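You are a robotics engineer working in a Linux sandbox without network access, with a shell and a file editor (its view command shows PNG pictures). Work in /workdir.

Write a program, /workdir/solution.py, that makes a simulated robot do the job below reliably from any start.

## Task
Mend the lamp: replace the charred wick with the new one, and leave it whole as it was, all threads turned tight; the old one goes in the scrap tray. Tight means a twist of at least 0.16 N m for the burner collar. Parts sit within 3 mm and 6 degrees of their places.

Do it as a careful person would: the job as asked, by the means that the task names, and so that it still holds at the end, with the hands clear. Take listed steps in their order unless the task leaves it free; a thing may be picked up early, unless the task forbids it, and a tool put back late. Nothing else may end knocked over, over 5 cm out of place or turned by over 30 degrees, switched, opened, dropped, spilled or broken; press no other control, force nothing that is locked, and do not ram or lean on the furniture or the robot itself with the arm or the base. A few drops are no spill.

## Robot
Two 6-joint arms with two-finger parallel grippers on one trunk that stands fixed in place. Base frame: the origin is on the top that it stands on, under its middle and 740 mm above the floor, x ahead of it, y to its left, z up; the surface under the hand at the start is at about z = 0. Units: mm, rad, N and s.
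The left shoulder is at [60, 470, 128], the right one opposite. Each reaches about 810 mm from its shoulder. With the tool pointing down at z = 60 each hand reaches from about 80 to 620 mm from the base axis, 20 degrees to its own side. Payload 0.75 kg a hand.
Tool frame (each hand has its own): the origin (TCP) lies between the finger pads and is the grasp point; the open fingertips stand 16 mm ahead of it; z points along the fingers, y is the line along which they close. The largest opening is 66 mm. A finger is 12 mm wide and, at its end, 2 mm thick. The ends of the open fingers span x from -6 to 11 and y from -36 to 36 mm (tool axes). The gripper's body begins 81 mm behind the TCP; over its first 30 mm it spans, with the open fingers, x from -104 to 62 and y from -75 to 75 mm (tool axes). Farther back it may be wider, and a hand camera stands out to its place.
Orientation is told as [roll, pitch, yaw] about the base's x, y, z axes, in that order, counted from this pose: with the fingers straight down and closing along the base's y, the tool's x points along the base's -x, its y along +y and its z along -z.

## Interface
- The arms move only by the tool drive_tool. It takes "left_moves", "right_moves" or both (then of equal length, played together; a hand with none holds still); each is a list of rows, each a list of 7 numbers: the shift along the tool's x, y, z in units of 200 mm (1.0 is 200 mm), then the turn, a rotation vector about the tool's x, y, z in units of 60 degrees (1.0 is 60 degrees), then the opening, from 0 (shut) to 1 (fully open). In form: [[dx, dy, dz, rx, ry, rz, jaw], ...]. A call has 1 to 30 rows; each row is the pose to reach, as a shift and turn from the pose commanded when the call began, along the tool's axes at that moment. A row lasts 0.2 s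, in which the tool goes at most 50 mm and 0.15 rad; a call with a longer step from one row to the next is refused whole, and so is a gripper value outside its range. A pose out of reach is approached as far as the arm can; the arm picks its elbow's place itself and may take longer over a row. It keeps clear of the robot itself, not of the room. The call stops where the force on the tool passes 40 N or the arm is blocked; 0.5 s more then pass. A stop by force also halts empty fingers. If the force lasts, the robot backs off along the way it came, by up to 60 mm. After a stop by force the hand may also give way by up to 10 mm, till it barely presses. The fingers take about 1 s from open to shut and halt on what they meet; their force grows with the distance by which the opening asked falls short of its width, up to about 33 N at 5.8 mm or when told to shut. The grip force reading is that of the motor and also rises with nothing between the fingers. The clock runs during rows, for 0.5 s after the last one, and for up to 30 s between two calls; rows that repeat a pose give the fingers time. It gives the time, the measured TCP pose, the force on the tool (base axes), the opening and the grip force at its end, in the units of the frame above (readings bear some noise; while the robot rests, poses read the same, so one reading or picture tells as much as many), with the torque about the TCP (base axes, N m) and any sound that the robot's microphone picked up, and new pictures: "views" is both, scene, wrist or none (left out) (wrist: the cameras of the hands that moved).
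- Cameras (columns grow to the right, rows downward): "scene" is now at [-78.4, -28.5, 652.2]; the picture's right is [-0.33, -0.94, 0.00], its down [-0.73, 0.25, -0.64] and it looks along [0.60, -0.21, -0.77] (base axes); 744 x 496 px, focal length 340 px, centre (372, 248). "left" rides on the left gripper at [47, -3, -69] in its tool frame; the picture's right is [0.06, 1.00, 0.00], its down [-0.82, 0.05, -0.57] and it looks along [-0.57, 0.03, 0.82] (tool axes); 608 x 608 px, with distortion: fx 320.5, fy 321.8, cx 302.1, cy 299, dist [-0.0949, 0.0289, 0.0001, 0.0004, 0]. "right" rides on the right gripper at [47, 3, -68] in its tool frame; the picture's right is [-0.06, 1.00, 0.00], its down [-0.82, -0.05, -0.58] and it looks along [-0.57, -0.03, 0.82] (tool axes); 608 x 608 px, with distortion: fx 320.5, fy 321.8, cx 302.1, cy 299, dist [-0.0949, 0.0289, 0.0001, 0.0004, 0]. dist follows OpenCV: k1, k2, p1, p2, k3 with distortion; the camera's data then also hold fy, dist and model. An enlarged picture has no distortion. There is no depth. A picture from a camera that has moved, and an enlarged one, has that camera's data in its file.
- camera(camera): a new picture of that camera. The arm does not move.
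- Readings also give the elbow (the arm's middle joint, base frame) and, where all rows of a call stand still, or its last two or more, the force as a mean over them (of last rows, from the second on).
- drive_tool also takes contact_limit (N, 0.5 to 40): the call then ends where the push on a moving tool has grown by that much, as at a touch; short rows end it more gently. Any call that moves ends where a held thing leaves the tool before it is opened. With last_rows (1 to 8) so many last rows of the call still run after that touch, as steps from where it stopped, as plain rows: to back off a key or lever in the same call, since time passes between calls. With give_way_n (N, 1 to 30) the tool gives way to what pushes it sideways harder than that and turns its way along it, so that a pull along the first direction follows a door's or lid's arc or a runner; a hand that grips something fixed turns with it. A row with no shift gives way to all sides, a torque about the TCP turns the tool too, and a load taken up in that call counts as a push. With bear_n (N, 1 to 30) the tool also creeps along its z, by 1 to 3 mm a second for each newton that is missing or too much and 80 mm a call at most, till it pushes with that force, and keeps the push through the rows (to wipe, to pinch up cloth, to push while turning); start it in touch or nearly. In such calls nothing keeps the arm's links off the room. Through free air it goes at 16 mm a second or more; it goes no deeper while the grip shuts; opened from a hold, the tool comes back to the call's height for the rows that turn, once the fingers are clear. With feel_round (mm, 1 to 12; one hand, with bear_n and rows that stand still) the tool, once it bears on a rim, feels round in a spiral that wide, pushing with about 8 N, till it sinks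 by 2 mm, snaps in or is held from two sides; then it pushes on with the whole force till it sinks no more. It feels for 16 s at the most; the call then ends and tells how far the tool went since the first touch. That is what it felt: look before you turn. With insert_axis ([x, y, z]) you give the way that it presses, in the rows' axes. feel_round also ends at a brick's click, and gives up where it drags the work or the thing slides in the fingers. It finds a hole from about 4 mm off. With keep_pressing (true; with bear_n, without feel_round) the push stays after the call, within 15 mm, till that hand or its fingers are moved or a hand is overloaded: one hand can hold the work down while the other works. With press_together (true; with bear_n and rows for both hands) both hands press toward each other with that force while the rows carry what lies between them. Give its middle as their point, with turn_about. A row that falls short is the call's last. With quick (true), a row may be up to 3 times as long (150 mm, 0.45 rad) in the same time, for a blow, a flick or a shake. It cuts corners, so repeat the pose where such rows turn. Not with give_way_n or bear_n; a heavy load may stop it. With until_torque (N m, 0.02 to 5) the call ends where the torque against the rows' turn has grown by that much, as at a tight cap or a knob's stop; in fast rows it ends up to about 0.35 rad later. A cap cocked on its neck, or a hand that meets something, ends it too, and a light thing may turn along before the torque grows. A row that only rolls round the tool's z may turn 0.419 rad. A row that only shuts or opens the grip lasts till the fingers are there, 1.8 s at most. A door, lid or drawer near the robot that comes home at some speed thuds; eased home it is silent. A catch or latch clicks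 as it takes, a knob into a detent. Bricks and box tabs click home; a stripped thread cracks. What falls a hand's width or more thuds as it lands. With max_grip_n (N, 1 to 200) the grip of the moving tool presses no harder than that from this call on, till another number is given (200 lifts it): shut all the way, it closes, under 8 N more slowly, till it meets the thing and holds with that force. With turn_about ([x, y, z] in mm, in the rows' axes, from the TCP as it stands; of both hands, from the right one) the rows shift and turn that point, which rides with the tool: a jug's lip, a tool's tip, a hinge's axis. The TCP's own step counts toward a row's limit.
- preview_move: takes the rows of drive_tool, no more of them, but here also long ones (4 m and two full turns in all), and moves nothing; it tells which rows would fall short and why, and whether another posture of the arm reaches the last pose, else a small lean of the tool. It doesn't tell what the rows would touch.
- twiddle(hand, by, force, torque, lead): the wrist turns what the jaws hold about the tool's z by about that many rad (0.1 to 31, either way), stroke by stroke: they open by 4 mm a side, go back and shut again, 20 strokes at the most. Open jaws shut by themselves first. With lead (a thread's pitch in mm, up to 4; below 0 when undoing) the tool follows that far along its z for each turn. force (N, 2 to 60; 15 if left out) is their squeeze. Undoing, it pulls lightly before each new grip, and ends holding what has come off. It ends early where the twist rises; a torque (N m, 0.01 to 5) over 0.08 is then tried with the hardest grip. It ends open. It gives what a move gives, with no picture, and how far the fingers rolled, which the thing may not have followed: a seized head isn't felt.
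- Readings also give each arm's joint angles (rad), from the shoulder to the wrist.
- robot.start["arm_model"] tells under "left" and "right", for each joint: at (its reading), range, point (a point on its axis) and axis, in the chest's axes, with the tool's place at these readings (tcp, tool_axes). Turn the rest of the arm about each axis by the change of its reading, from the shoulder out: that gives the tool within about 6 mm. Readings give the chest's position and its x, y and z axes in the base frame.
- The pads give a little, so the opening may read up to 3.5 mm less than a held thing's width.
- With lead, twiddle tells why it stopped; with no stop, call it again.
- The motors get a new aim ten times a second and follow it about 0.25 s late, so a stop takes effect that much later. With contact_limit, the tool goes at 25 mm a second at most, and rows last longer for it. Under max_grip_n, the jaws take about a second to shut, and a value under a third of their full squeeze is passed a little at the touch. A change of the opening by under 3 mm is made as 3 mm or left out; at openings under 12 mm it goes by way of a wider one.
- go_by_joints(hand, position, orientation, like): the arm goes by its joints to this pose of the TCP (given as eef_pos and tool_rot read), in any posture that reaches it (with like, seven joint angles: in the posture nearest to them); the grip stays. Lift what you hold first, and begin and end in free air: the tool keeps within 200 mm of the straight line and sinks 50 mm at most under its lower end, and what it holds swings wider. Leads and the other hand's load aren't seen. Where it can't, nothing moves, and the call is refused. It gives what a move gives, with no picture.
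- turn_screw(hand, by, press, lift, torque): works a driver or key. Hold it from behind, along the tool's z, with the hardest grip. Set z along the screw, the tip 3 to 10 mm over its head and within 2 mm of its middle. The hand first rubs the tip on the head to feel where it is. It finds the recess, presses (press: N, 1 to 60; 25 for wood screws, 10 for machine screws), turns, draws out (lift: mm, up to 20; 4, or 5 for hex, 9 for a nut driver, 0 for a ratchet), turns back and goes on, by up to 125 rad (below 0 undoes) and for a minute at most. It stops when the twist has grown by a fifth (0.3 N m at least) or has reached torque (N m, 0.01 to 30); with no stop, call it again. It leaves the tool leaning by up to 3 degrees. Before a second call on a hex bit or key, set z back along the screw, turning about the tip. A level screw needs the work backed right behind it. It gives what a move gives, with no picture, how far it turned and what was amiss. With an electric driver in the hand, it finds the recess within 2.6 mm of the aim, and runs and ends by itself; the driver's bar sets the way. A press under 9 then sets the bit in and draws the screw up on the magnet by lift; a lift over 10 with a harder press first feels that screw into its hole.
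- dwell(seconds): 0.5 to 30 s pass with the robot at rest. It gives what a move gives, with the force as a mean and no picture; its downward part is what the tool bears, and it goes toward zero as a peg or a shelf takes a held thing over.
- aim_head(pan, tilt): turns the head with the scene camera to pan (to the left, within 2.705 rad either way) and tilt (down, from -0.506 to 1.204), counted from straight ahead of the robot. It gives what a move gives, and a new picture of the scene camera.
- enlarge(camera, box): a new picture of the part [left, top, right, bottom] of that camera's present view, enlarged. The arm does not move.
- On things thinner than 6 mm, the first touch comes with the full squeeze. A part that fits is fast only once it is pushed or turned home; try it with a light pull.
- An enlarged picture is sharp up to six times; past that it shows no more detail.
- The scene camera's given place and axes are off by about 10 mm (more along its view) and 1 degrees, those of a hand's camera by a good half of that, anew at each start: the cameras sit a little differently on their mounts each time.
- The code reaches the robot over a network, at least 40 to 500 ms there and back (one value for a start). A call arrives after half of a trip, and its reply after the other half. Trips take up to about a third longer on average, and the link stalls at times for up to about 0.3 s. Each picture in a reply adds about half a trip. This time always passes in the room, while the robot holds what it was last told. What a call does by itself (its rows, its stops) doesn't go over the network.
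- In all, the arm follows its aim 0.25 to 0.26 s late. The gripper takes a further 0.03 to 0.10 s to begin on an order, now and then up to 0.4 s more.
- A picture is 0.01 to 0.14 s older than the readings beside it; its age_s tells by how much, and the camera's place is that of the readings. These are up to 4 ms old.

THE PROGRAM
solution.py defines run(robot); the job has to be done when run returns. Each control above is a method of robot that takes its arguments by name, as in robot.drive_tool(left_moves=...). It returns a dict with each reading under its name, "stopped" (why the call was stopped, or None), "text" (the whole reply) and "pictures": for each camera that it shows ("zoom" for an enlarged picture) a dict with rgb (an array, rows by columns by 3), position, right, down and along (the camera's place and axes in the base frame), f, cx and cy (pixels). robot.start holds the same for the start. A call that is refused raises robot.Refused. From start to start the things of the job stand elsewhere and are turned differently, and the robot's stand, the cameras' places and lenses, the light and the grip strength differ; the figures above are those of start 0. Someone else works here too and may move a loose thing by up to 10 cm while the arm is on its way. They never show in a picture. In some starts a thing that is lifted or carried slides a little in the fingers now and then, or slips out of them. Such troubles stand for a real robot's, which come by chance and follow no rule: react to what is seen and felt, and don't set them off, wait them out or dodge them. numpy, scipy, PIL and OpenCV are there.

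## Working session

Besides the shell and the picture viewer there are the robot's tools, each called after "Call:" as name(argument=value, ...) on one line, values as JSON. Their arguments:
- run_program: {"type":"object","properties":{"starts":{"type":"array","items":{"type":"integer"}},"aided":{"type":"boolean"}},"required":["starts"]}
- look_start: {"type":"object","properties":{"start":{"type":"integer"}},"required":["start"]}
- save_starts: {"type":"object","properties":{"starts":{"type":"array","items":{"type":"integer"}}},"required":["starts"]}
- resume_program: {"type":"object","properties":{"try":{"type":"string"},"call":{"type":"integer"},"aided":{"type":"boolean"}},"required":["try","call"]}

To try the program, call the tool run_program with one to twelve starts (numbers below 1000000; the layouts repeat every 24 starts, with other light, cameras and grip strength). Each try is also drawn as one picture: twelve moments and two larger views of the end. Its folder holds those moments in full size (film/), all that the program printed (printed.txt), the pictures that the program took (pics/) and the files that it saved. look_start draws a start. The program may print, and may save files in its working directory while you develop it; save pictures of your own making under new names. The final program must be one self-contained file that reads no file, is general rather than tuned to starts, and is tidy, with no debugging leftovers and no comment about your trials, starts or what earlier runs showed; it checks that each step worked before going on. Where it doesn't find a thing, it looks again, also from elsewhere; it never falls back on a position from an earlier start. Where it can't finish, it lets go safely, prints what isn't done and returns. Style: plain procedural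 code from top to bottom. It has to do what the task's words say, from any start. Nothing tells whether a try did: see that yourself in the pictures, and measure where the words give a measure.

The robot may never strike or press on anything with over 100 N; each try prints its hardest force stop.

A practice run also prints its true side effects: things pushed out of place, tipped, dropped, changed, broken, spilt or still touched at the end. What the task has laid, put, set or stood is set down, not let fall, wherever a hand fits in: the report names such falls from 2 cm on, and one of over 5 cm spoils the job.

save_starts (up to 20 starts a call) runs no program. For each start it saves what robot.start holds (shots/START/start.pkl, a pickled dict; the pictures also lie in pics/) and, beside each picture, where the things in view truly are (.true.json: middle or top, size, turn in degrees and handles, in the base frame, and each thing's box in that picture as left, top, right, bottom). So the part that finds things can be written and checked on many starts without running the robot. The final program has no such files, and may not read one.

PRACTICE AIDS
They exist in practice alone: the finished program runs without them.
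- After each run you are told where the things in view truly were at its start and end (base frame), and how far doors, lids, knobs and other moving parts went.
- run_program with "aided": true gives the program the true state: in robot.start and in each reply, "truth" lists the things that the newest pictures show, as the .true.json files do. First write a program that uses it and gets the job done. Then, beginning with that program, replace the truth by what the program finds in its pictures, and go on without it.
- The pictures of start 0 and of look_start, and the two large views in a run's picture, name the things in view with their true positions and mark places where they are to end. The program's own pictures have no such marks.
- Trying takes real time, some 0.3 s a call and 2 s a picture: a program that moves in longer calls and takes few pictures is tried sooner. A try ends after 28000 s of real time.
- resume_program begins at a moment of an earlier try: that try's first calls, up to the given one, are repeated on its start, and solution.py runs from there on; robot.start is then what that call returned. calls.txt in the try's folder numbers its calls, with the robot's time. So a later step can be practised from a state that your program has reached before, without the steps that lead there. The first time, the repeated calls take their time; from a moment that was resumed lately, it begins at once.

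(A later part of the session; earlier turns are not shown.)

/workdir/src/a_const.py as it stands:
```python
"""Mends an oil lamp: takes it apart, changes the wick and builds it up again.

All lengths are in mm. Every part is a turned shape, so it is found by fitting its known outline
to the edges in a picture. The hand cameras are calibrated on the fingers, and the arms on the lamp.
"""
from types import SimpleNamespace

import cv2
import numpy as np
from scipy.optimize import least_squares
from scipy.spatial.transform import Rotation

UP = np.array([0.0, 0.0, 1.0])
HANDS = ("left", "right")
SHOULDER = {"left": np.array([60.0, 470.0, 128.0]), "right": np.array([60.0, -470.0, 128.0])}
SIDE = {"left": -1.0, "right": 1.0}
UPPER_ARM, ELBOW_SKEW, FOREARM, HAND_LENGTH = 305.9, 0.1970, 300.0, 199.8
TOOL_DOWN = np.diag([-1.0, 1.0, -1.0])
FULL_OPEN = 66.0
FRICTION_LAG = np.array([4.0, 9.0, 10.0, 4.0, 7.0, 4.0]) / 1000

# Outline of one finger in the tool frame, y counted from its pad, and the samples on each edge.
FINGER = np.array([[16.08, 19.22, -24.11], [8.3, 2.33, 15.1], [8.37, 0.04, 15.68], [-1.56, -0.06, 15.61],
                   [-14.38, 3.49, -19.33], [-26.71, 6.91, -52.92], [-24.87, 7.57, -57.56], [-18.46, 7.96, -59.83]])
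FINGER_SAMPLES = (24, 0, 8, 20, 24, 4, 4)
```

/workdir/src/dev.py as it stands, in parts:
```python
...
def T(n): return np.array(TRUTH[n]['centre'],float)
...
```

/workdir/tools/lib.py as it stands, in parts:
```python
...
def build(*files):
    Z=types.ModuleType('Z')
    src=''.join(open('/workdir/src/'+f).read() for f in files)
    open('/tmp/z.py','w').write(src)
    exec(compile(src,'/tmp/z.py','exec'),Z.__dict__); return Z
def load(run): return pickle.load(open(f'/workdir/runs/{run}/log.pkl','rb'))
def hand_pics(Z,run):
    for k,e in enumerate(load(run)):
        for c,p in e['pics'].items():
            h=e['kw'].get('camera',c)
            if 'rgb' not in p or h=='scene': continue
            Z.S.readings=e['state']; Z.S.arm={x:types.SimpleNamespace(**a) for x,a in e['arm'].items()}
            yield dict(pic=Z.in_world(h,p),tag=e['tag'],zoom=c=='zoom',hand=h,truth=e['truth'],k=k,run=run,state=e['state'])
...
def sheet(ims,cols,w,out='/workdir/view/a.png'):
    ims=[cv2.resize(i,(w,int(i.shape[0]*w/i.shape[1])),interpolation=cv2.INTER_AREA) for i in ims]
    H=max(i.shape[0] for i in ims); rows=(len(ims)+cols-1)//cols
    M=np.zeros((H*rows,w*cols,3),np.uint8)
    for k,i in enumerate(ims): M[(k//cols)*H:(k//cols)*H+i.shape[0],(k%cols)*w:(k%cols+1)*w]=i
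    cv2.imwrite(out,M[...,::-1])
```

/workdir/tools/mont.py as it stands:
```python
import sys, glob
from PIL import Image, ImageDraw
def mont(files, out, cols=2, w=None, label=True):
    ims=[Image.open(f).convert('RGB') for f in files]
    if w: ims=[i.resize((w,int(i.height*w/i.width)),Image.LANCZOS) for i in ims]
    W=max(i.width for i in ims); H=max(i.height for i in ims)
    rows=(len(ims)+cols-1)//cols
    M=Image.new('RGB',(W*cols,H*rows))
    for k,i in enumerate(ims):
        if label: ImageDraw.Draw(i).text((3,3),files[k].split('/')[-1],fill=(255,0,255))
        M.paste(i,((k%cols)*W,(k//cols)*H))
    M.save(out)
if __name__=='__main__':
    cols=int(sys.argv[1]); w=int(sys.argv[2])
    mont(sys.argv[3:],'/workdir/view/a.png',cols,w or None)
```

View /workdir/view/b.png

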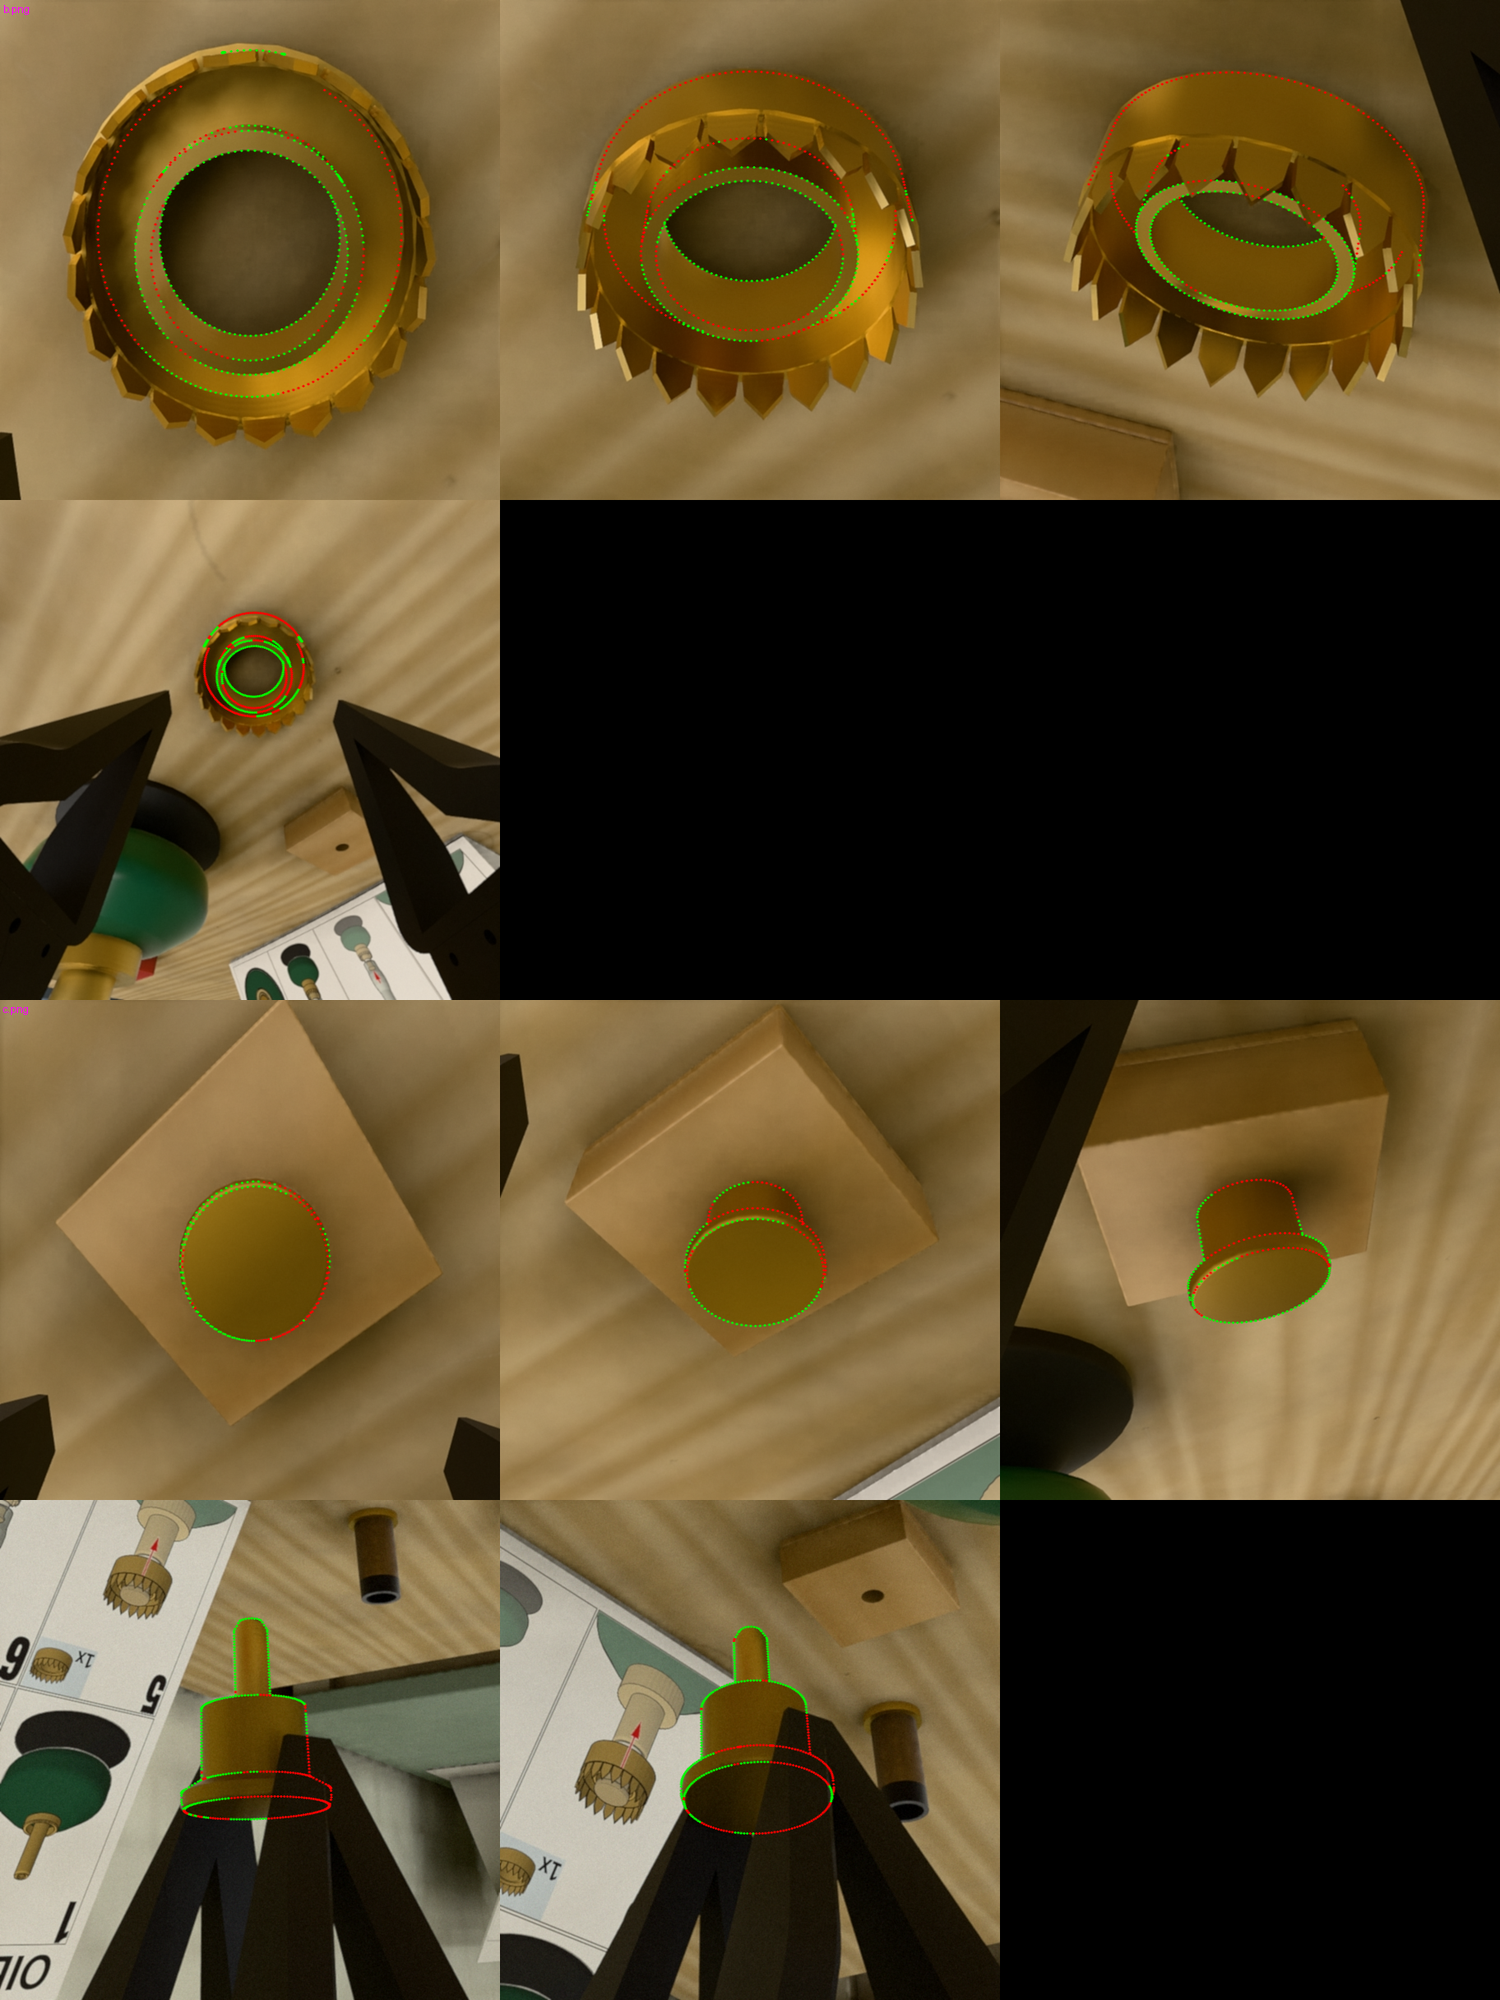

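View /workdir/view/a.png

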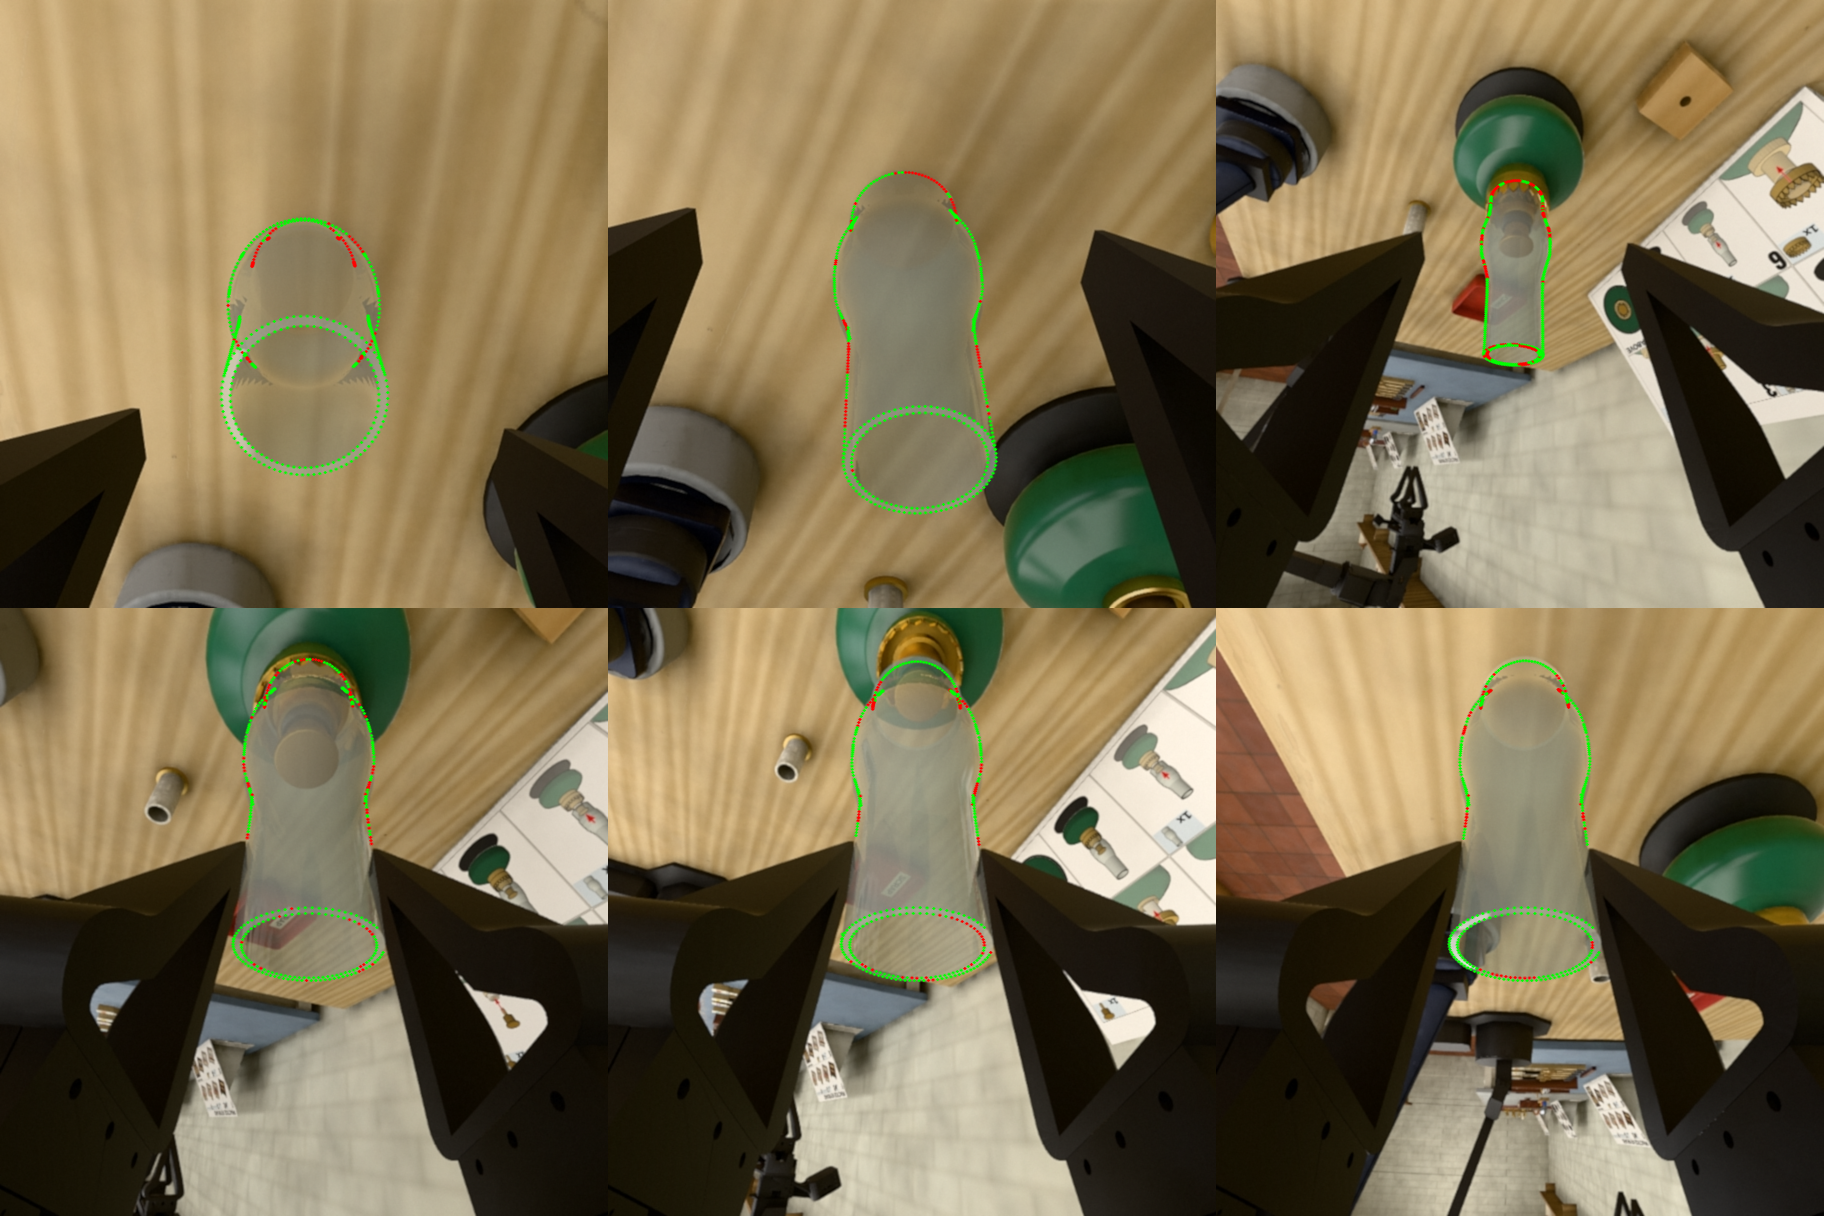

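```bash
cd /workdir; cat > src/a2_shapes.py <<'E'

# Profiles (radius, height, mark), from the foot up the outside. A mark of 1 is a corner that shows
# as a line; -1 begins a stretch that hides other things but gives no edge of its own.
PROFILES = {
    "base": [(0, 0), (70, 0), (70, 4.8), (49.5, 14), (35.9, 24, -1), (36, 24.1), (59.8, 34.3), (63.7, 39.2),
             (64.75, 59.2), (61.7, 66.1), (50, 73.9), (40.2, 80.4), (24, 85.5, -1), (0, 85)],
    "tube": [(0, 85, -1), (21, 85), (21, 92), (20, 93), (16.6, 93, 1), (16.6, 85.1, -1), (9, 85.1), (9, 138.8),
             (8, 141, 1), (5.1, 141, 1), (4, 140, 1), (4, 120, -1), (0, 120)],
    "wick": [(9.6, 0, -1), (16, 0, 1), (16, 5, 1), (12.5, 5, 1), (12.5, 55, 1), (9.6, 55, 1), (9.6, 0.1)],
    "collar": [(21.5, 0, -1), (26.87, 0, 1), (26.87, 14, 1), (15.5, 14), (15.5, 44), (14.5, 46), (13, 46, 1),
               (13, 8, -1), (21.5, 8)],
    "spreader": [(0, 0), (2.5, 0), (3.5, 2), (3.5, 18, -1), (10.5, 18, 1), (10.5, 32.2), (14.45, 34), (14.45, 36.2),
                 (13.9, 37), (0, 37)],
    "gallery": [(16, 0, 1), (28.94, 0, 1), (28.94, 14, -1), (28.94, 19, -1), (27.5, 19, -1), (24.6, 4, -1), (18.5, 4),
                (18.5, 14.2, 1), (16, 14.2, 1), (16, 0.1, 1), (16.1, 0.05)],
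    "chimney": [(22, 0), (24, 0, 1), (23.9, 18), (26.3, 32), (28.8, 42), (29, 52), (28.2, 62), (24.7, 74), (21.8, 86),
                (21.1, 100), (20.2, 150, 1), (18.1, 150, 1), (18.1, 149)],
}
SEAT = {"base": 0.0, "tube": 0.0, "wick": 85.0, "collar": 85.0, "spreader": 123.0, "gallery": 99.0, "chimney": 103.0}
E
python3 tools/mont.py 4 490 $(for s in 0 2 3 5 7 9 11 12 14 16 17 19 20 21 22 23; do echo shots/$s/pics/000_scene.png; done)
```

```text
(no output)
```

View /workdir/view/a.png

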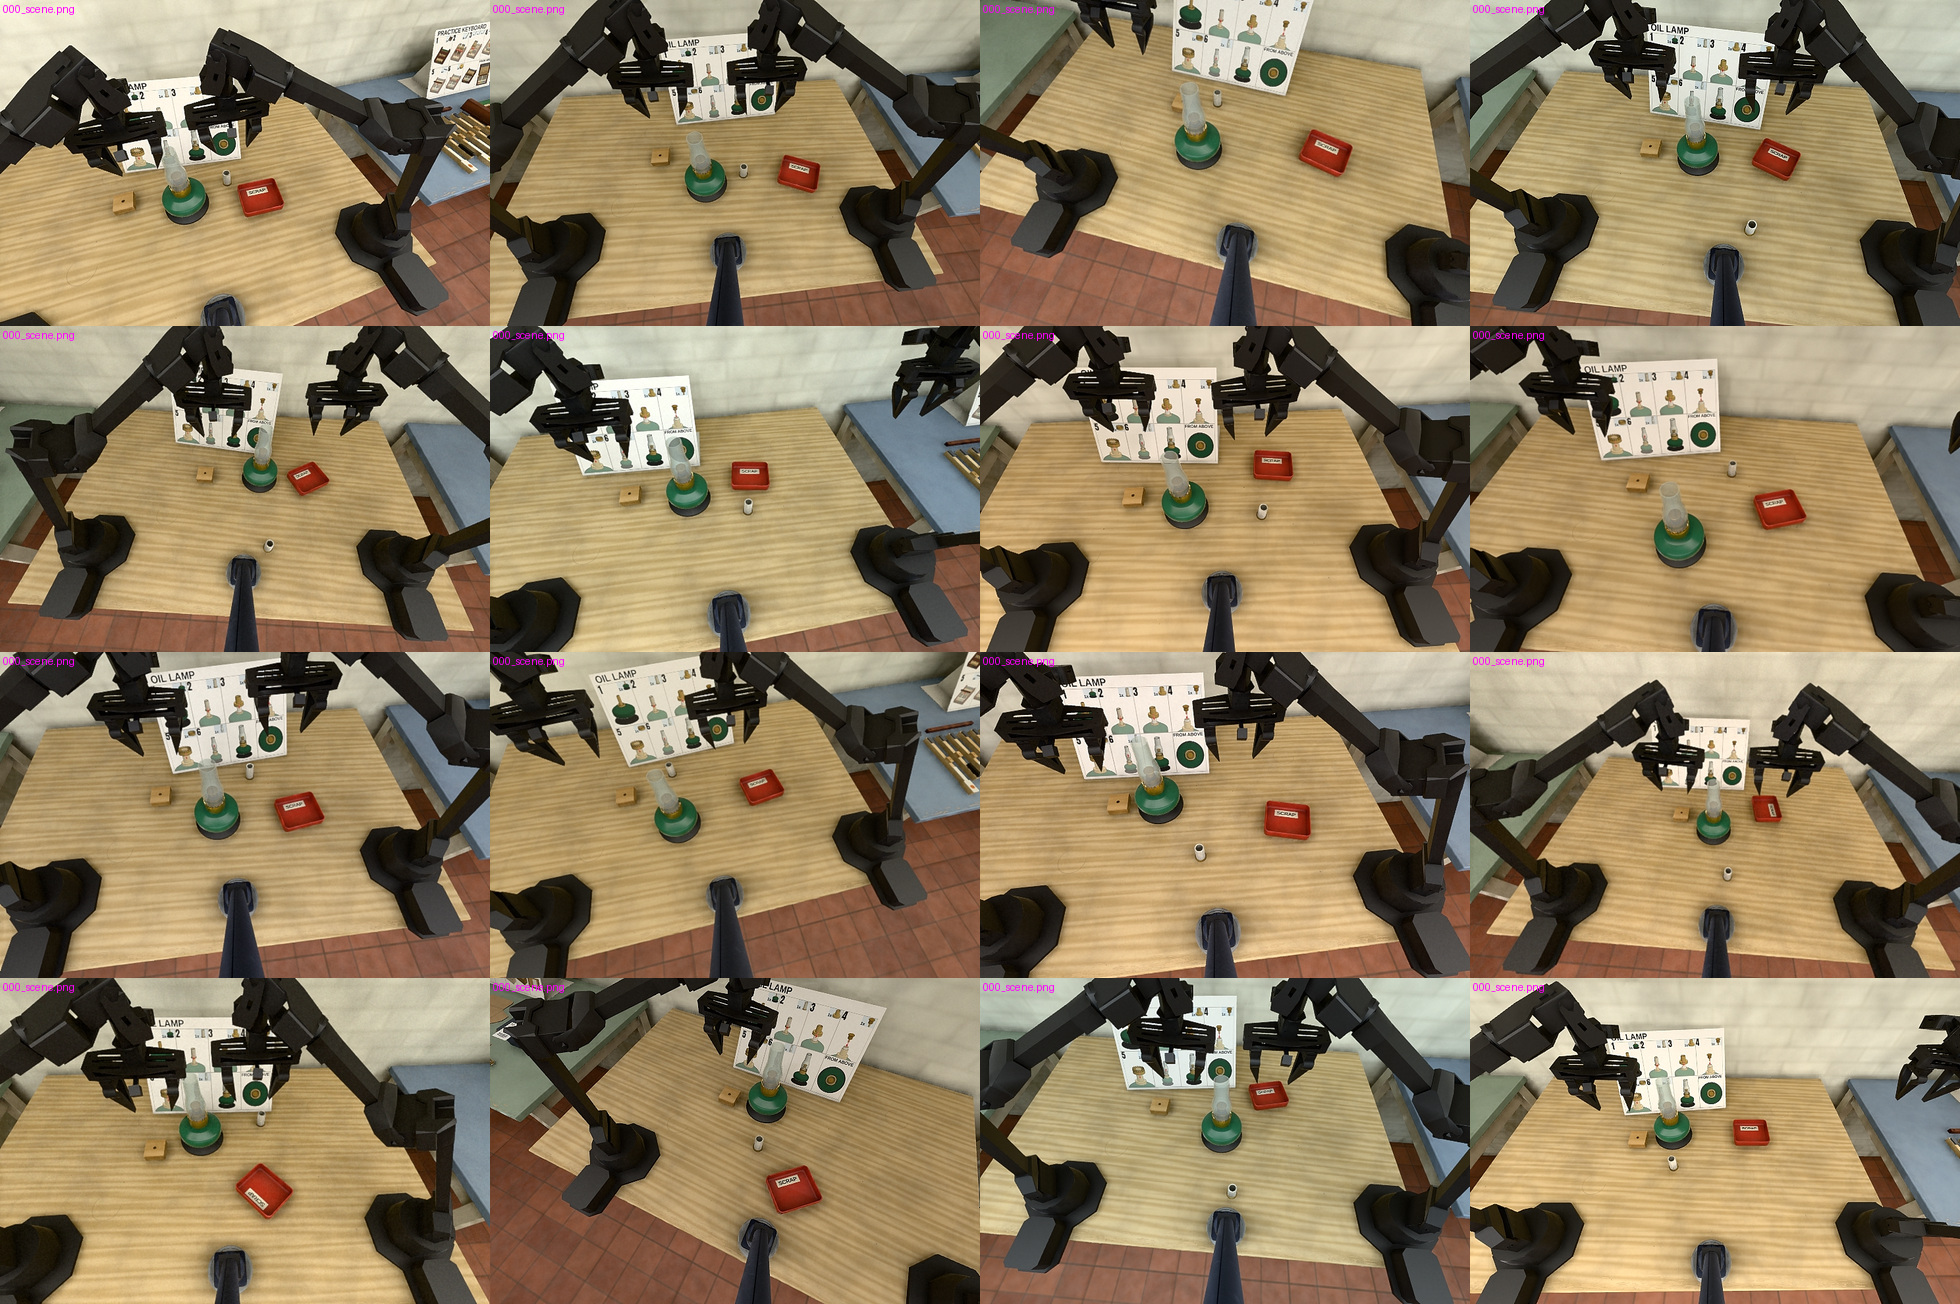

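```bash
cd /workdir/tools; cat > t9.py <<'E'
from lib import *
Z=build('a_const.py','a2_shapes.py','b_geom.py','c_see.py','d_arm.py')
def white(rgb,floor):
    l=np.log(cv2.GaussianBlur(rgb.astype(np.float32),(0,0),.7)+25)
    d=np.concatenate([(l[1:]-l[:-1])[::3,::3].reshape(-1,3),(l[:,1:]-l[:,:-1])[::3,::3].reshape(-1,3)])
    m=np.concatenate([rgb[1:][::3,::3].reshape(-1,3),rgb[:,1:][::3,::3].reshape(-1,3)]).max(1)>70
    d=d[m]; n=np.linalg.norm(d,axis=1); d=d[n<np.percentile(n,85)]
    w,v=np.linalg.eigh(d.T@d/len(d)); print('sd',np.sqrt(w)*1000,v[:,2],v[:,1])
    return l@(v/np.sqrt(w+floor**2)).astype(np.float32)
def mag(f): return np.sqrt((cv2.Sobel(f,cv2.CV_32F,1,0)**2+cv2.Sobel(f,cv2.CV_32F,0,1)**2).sum(2))/8
ims=[]
V=[v for v in hand_pics(Z,'007_start1') if v['tag'] in('parked gallery','parked spreader','parked chimney')]
P=[v['pic']['rgb'] for v in V]+[pickle.load(open(f'../shots/{s}/start.pkl','rb'))['pictures'][c]['rgb'] for s,c in((1,'right'),(4,'left'),(21,'left'))]
for rgb in P:
    a=mag(cv2.GaussianBlur(rgb.astype(np.float32),(0,0),.7))/15; b=mag(white(rgb,.002))/4
    ims.append(np.vstack([rgb[:400]]+[np.dstack([(x*x/(1+x*x)*255).astype(np.uint8)[:400]]*3) for x in(a,b)]))
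sheet(ims,6,330)
d=pickle.load(open('../shots/0/start.pkl','rb')); print([(j['range']) for j in d['arm_model']['left']['joints']] if 'joints' in d['arm_model']['left'] else d['arm_model']['left'])
E
python3 t9.py
```

```text
sd [ 1.92  4.43 15.74] [-0.47 -0.52 -0.71] [-0.76 -0.16  0.63]
sd [ 1.48  3.01 10.49] [-0.41 -0.5  -0.77] [-0.68 -0.4   0.62]
sd [ 1.42  2.64 10.39] [-0.42 -0.5  -0.76] [-0.67 -0.4   0.63]
sd [ 3.3   4.73 15.6 ] [-0.45 -0.52 -0.73] [-0.69 -0.32  0.65]
sd [ 1.64  3.25 12.34] [-0.45 -0.51 -0.73] [-0.79 -0.15  0.59]
sd [ 2.23  3.37 13.57] [-0.44 -0.52 -0.73] [-0.82 -0.11  0.57]
{'at': [1.05697, 0.37455, 0.0, 0.7772, 0.00052, 2.00573, 1.05104], 'range': [[-3.05433, 3.05433], [-1.81514, 1.22173], [0.0, 0.0], [0.03491, 3.10669], [-3.05433, 3.05433], [-1.8326, 2.19911], [-3.05433, 3.05433]], 'point': [[60.0, 470.0, -48.0], [60.0, 470.0, 0.0], [60.0, 470.0, 0.0], [141.2, 326.2, 257.5], [231.0, 167.1, 338.8], [275.9, 87.5, 379.5], [275.0, 88.9, 274.8]], 'axis': [[0.0, 0.0, -1.0], [0.8708, 0.4916, 0.0], [0.0, 0.0, 0.0], [0.8708, 0.4916, 0.0], [-0.449, 0.7955, -0.4069], [0.8709, 0.4914, -0.0004], [0.0082, -0.0136, 0.9999]], 'slides': [False, False, False, False, False, False, False], 'tcp': [274.3, 90.2, 179.8], 'tool_axes': [[-1.0, 0.0052, 0.0075], [0.0053, 0.9999, 0.0135], [-0.0074, 0.0136, -0.9999]]}
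```

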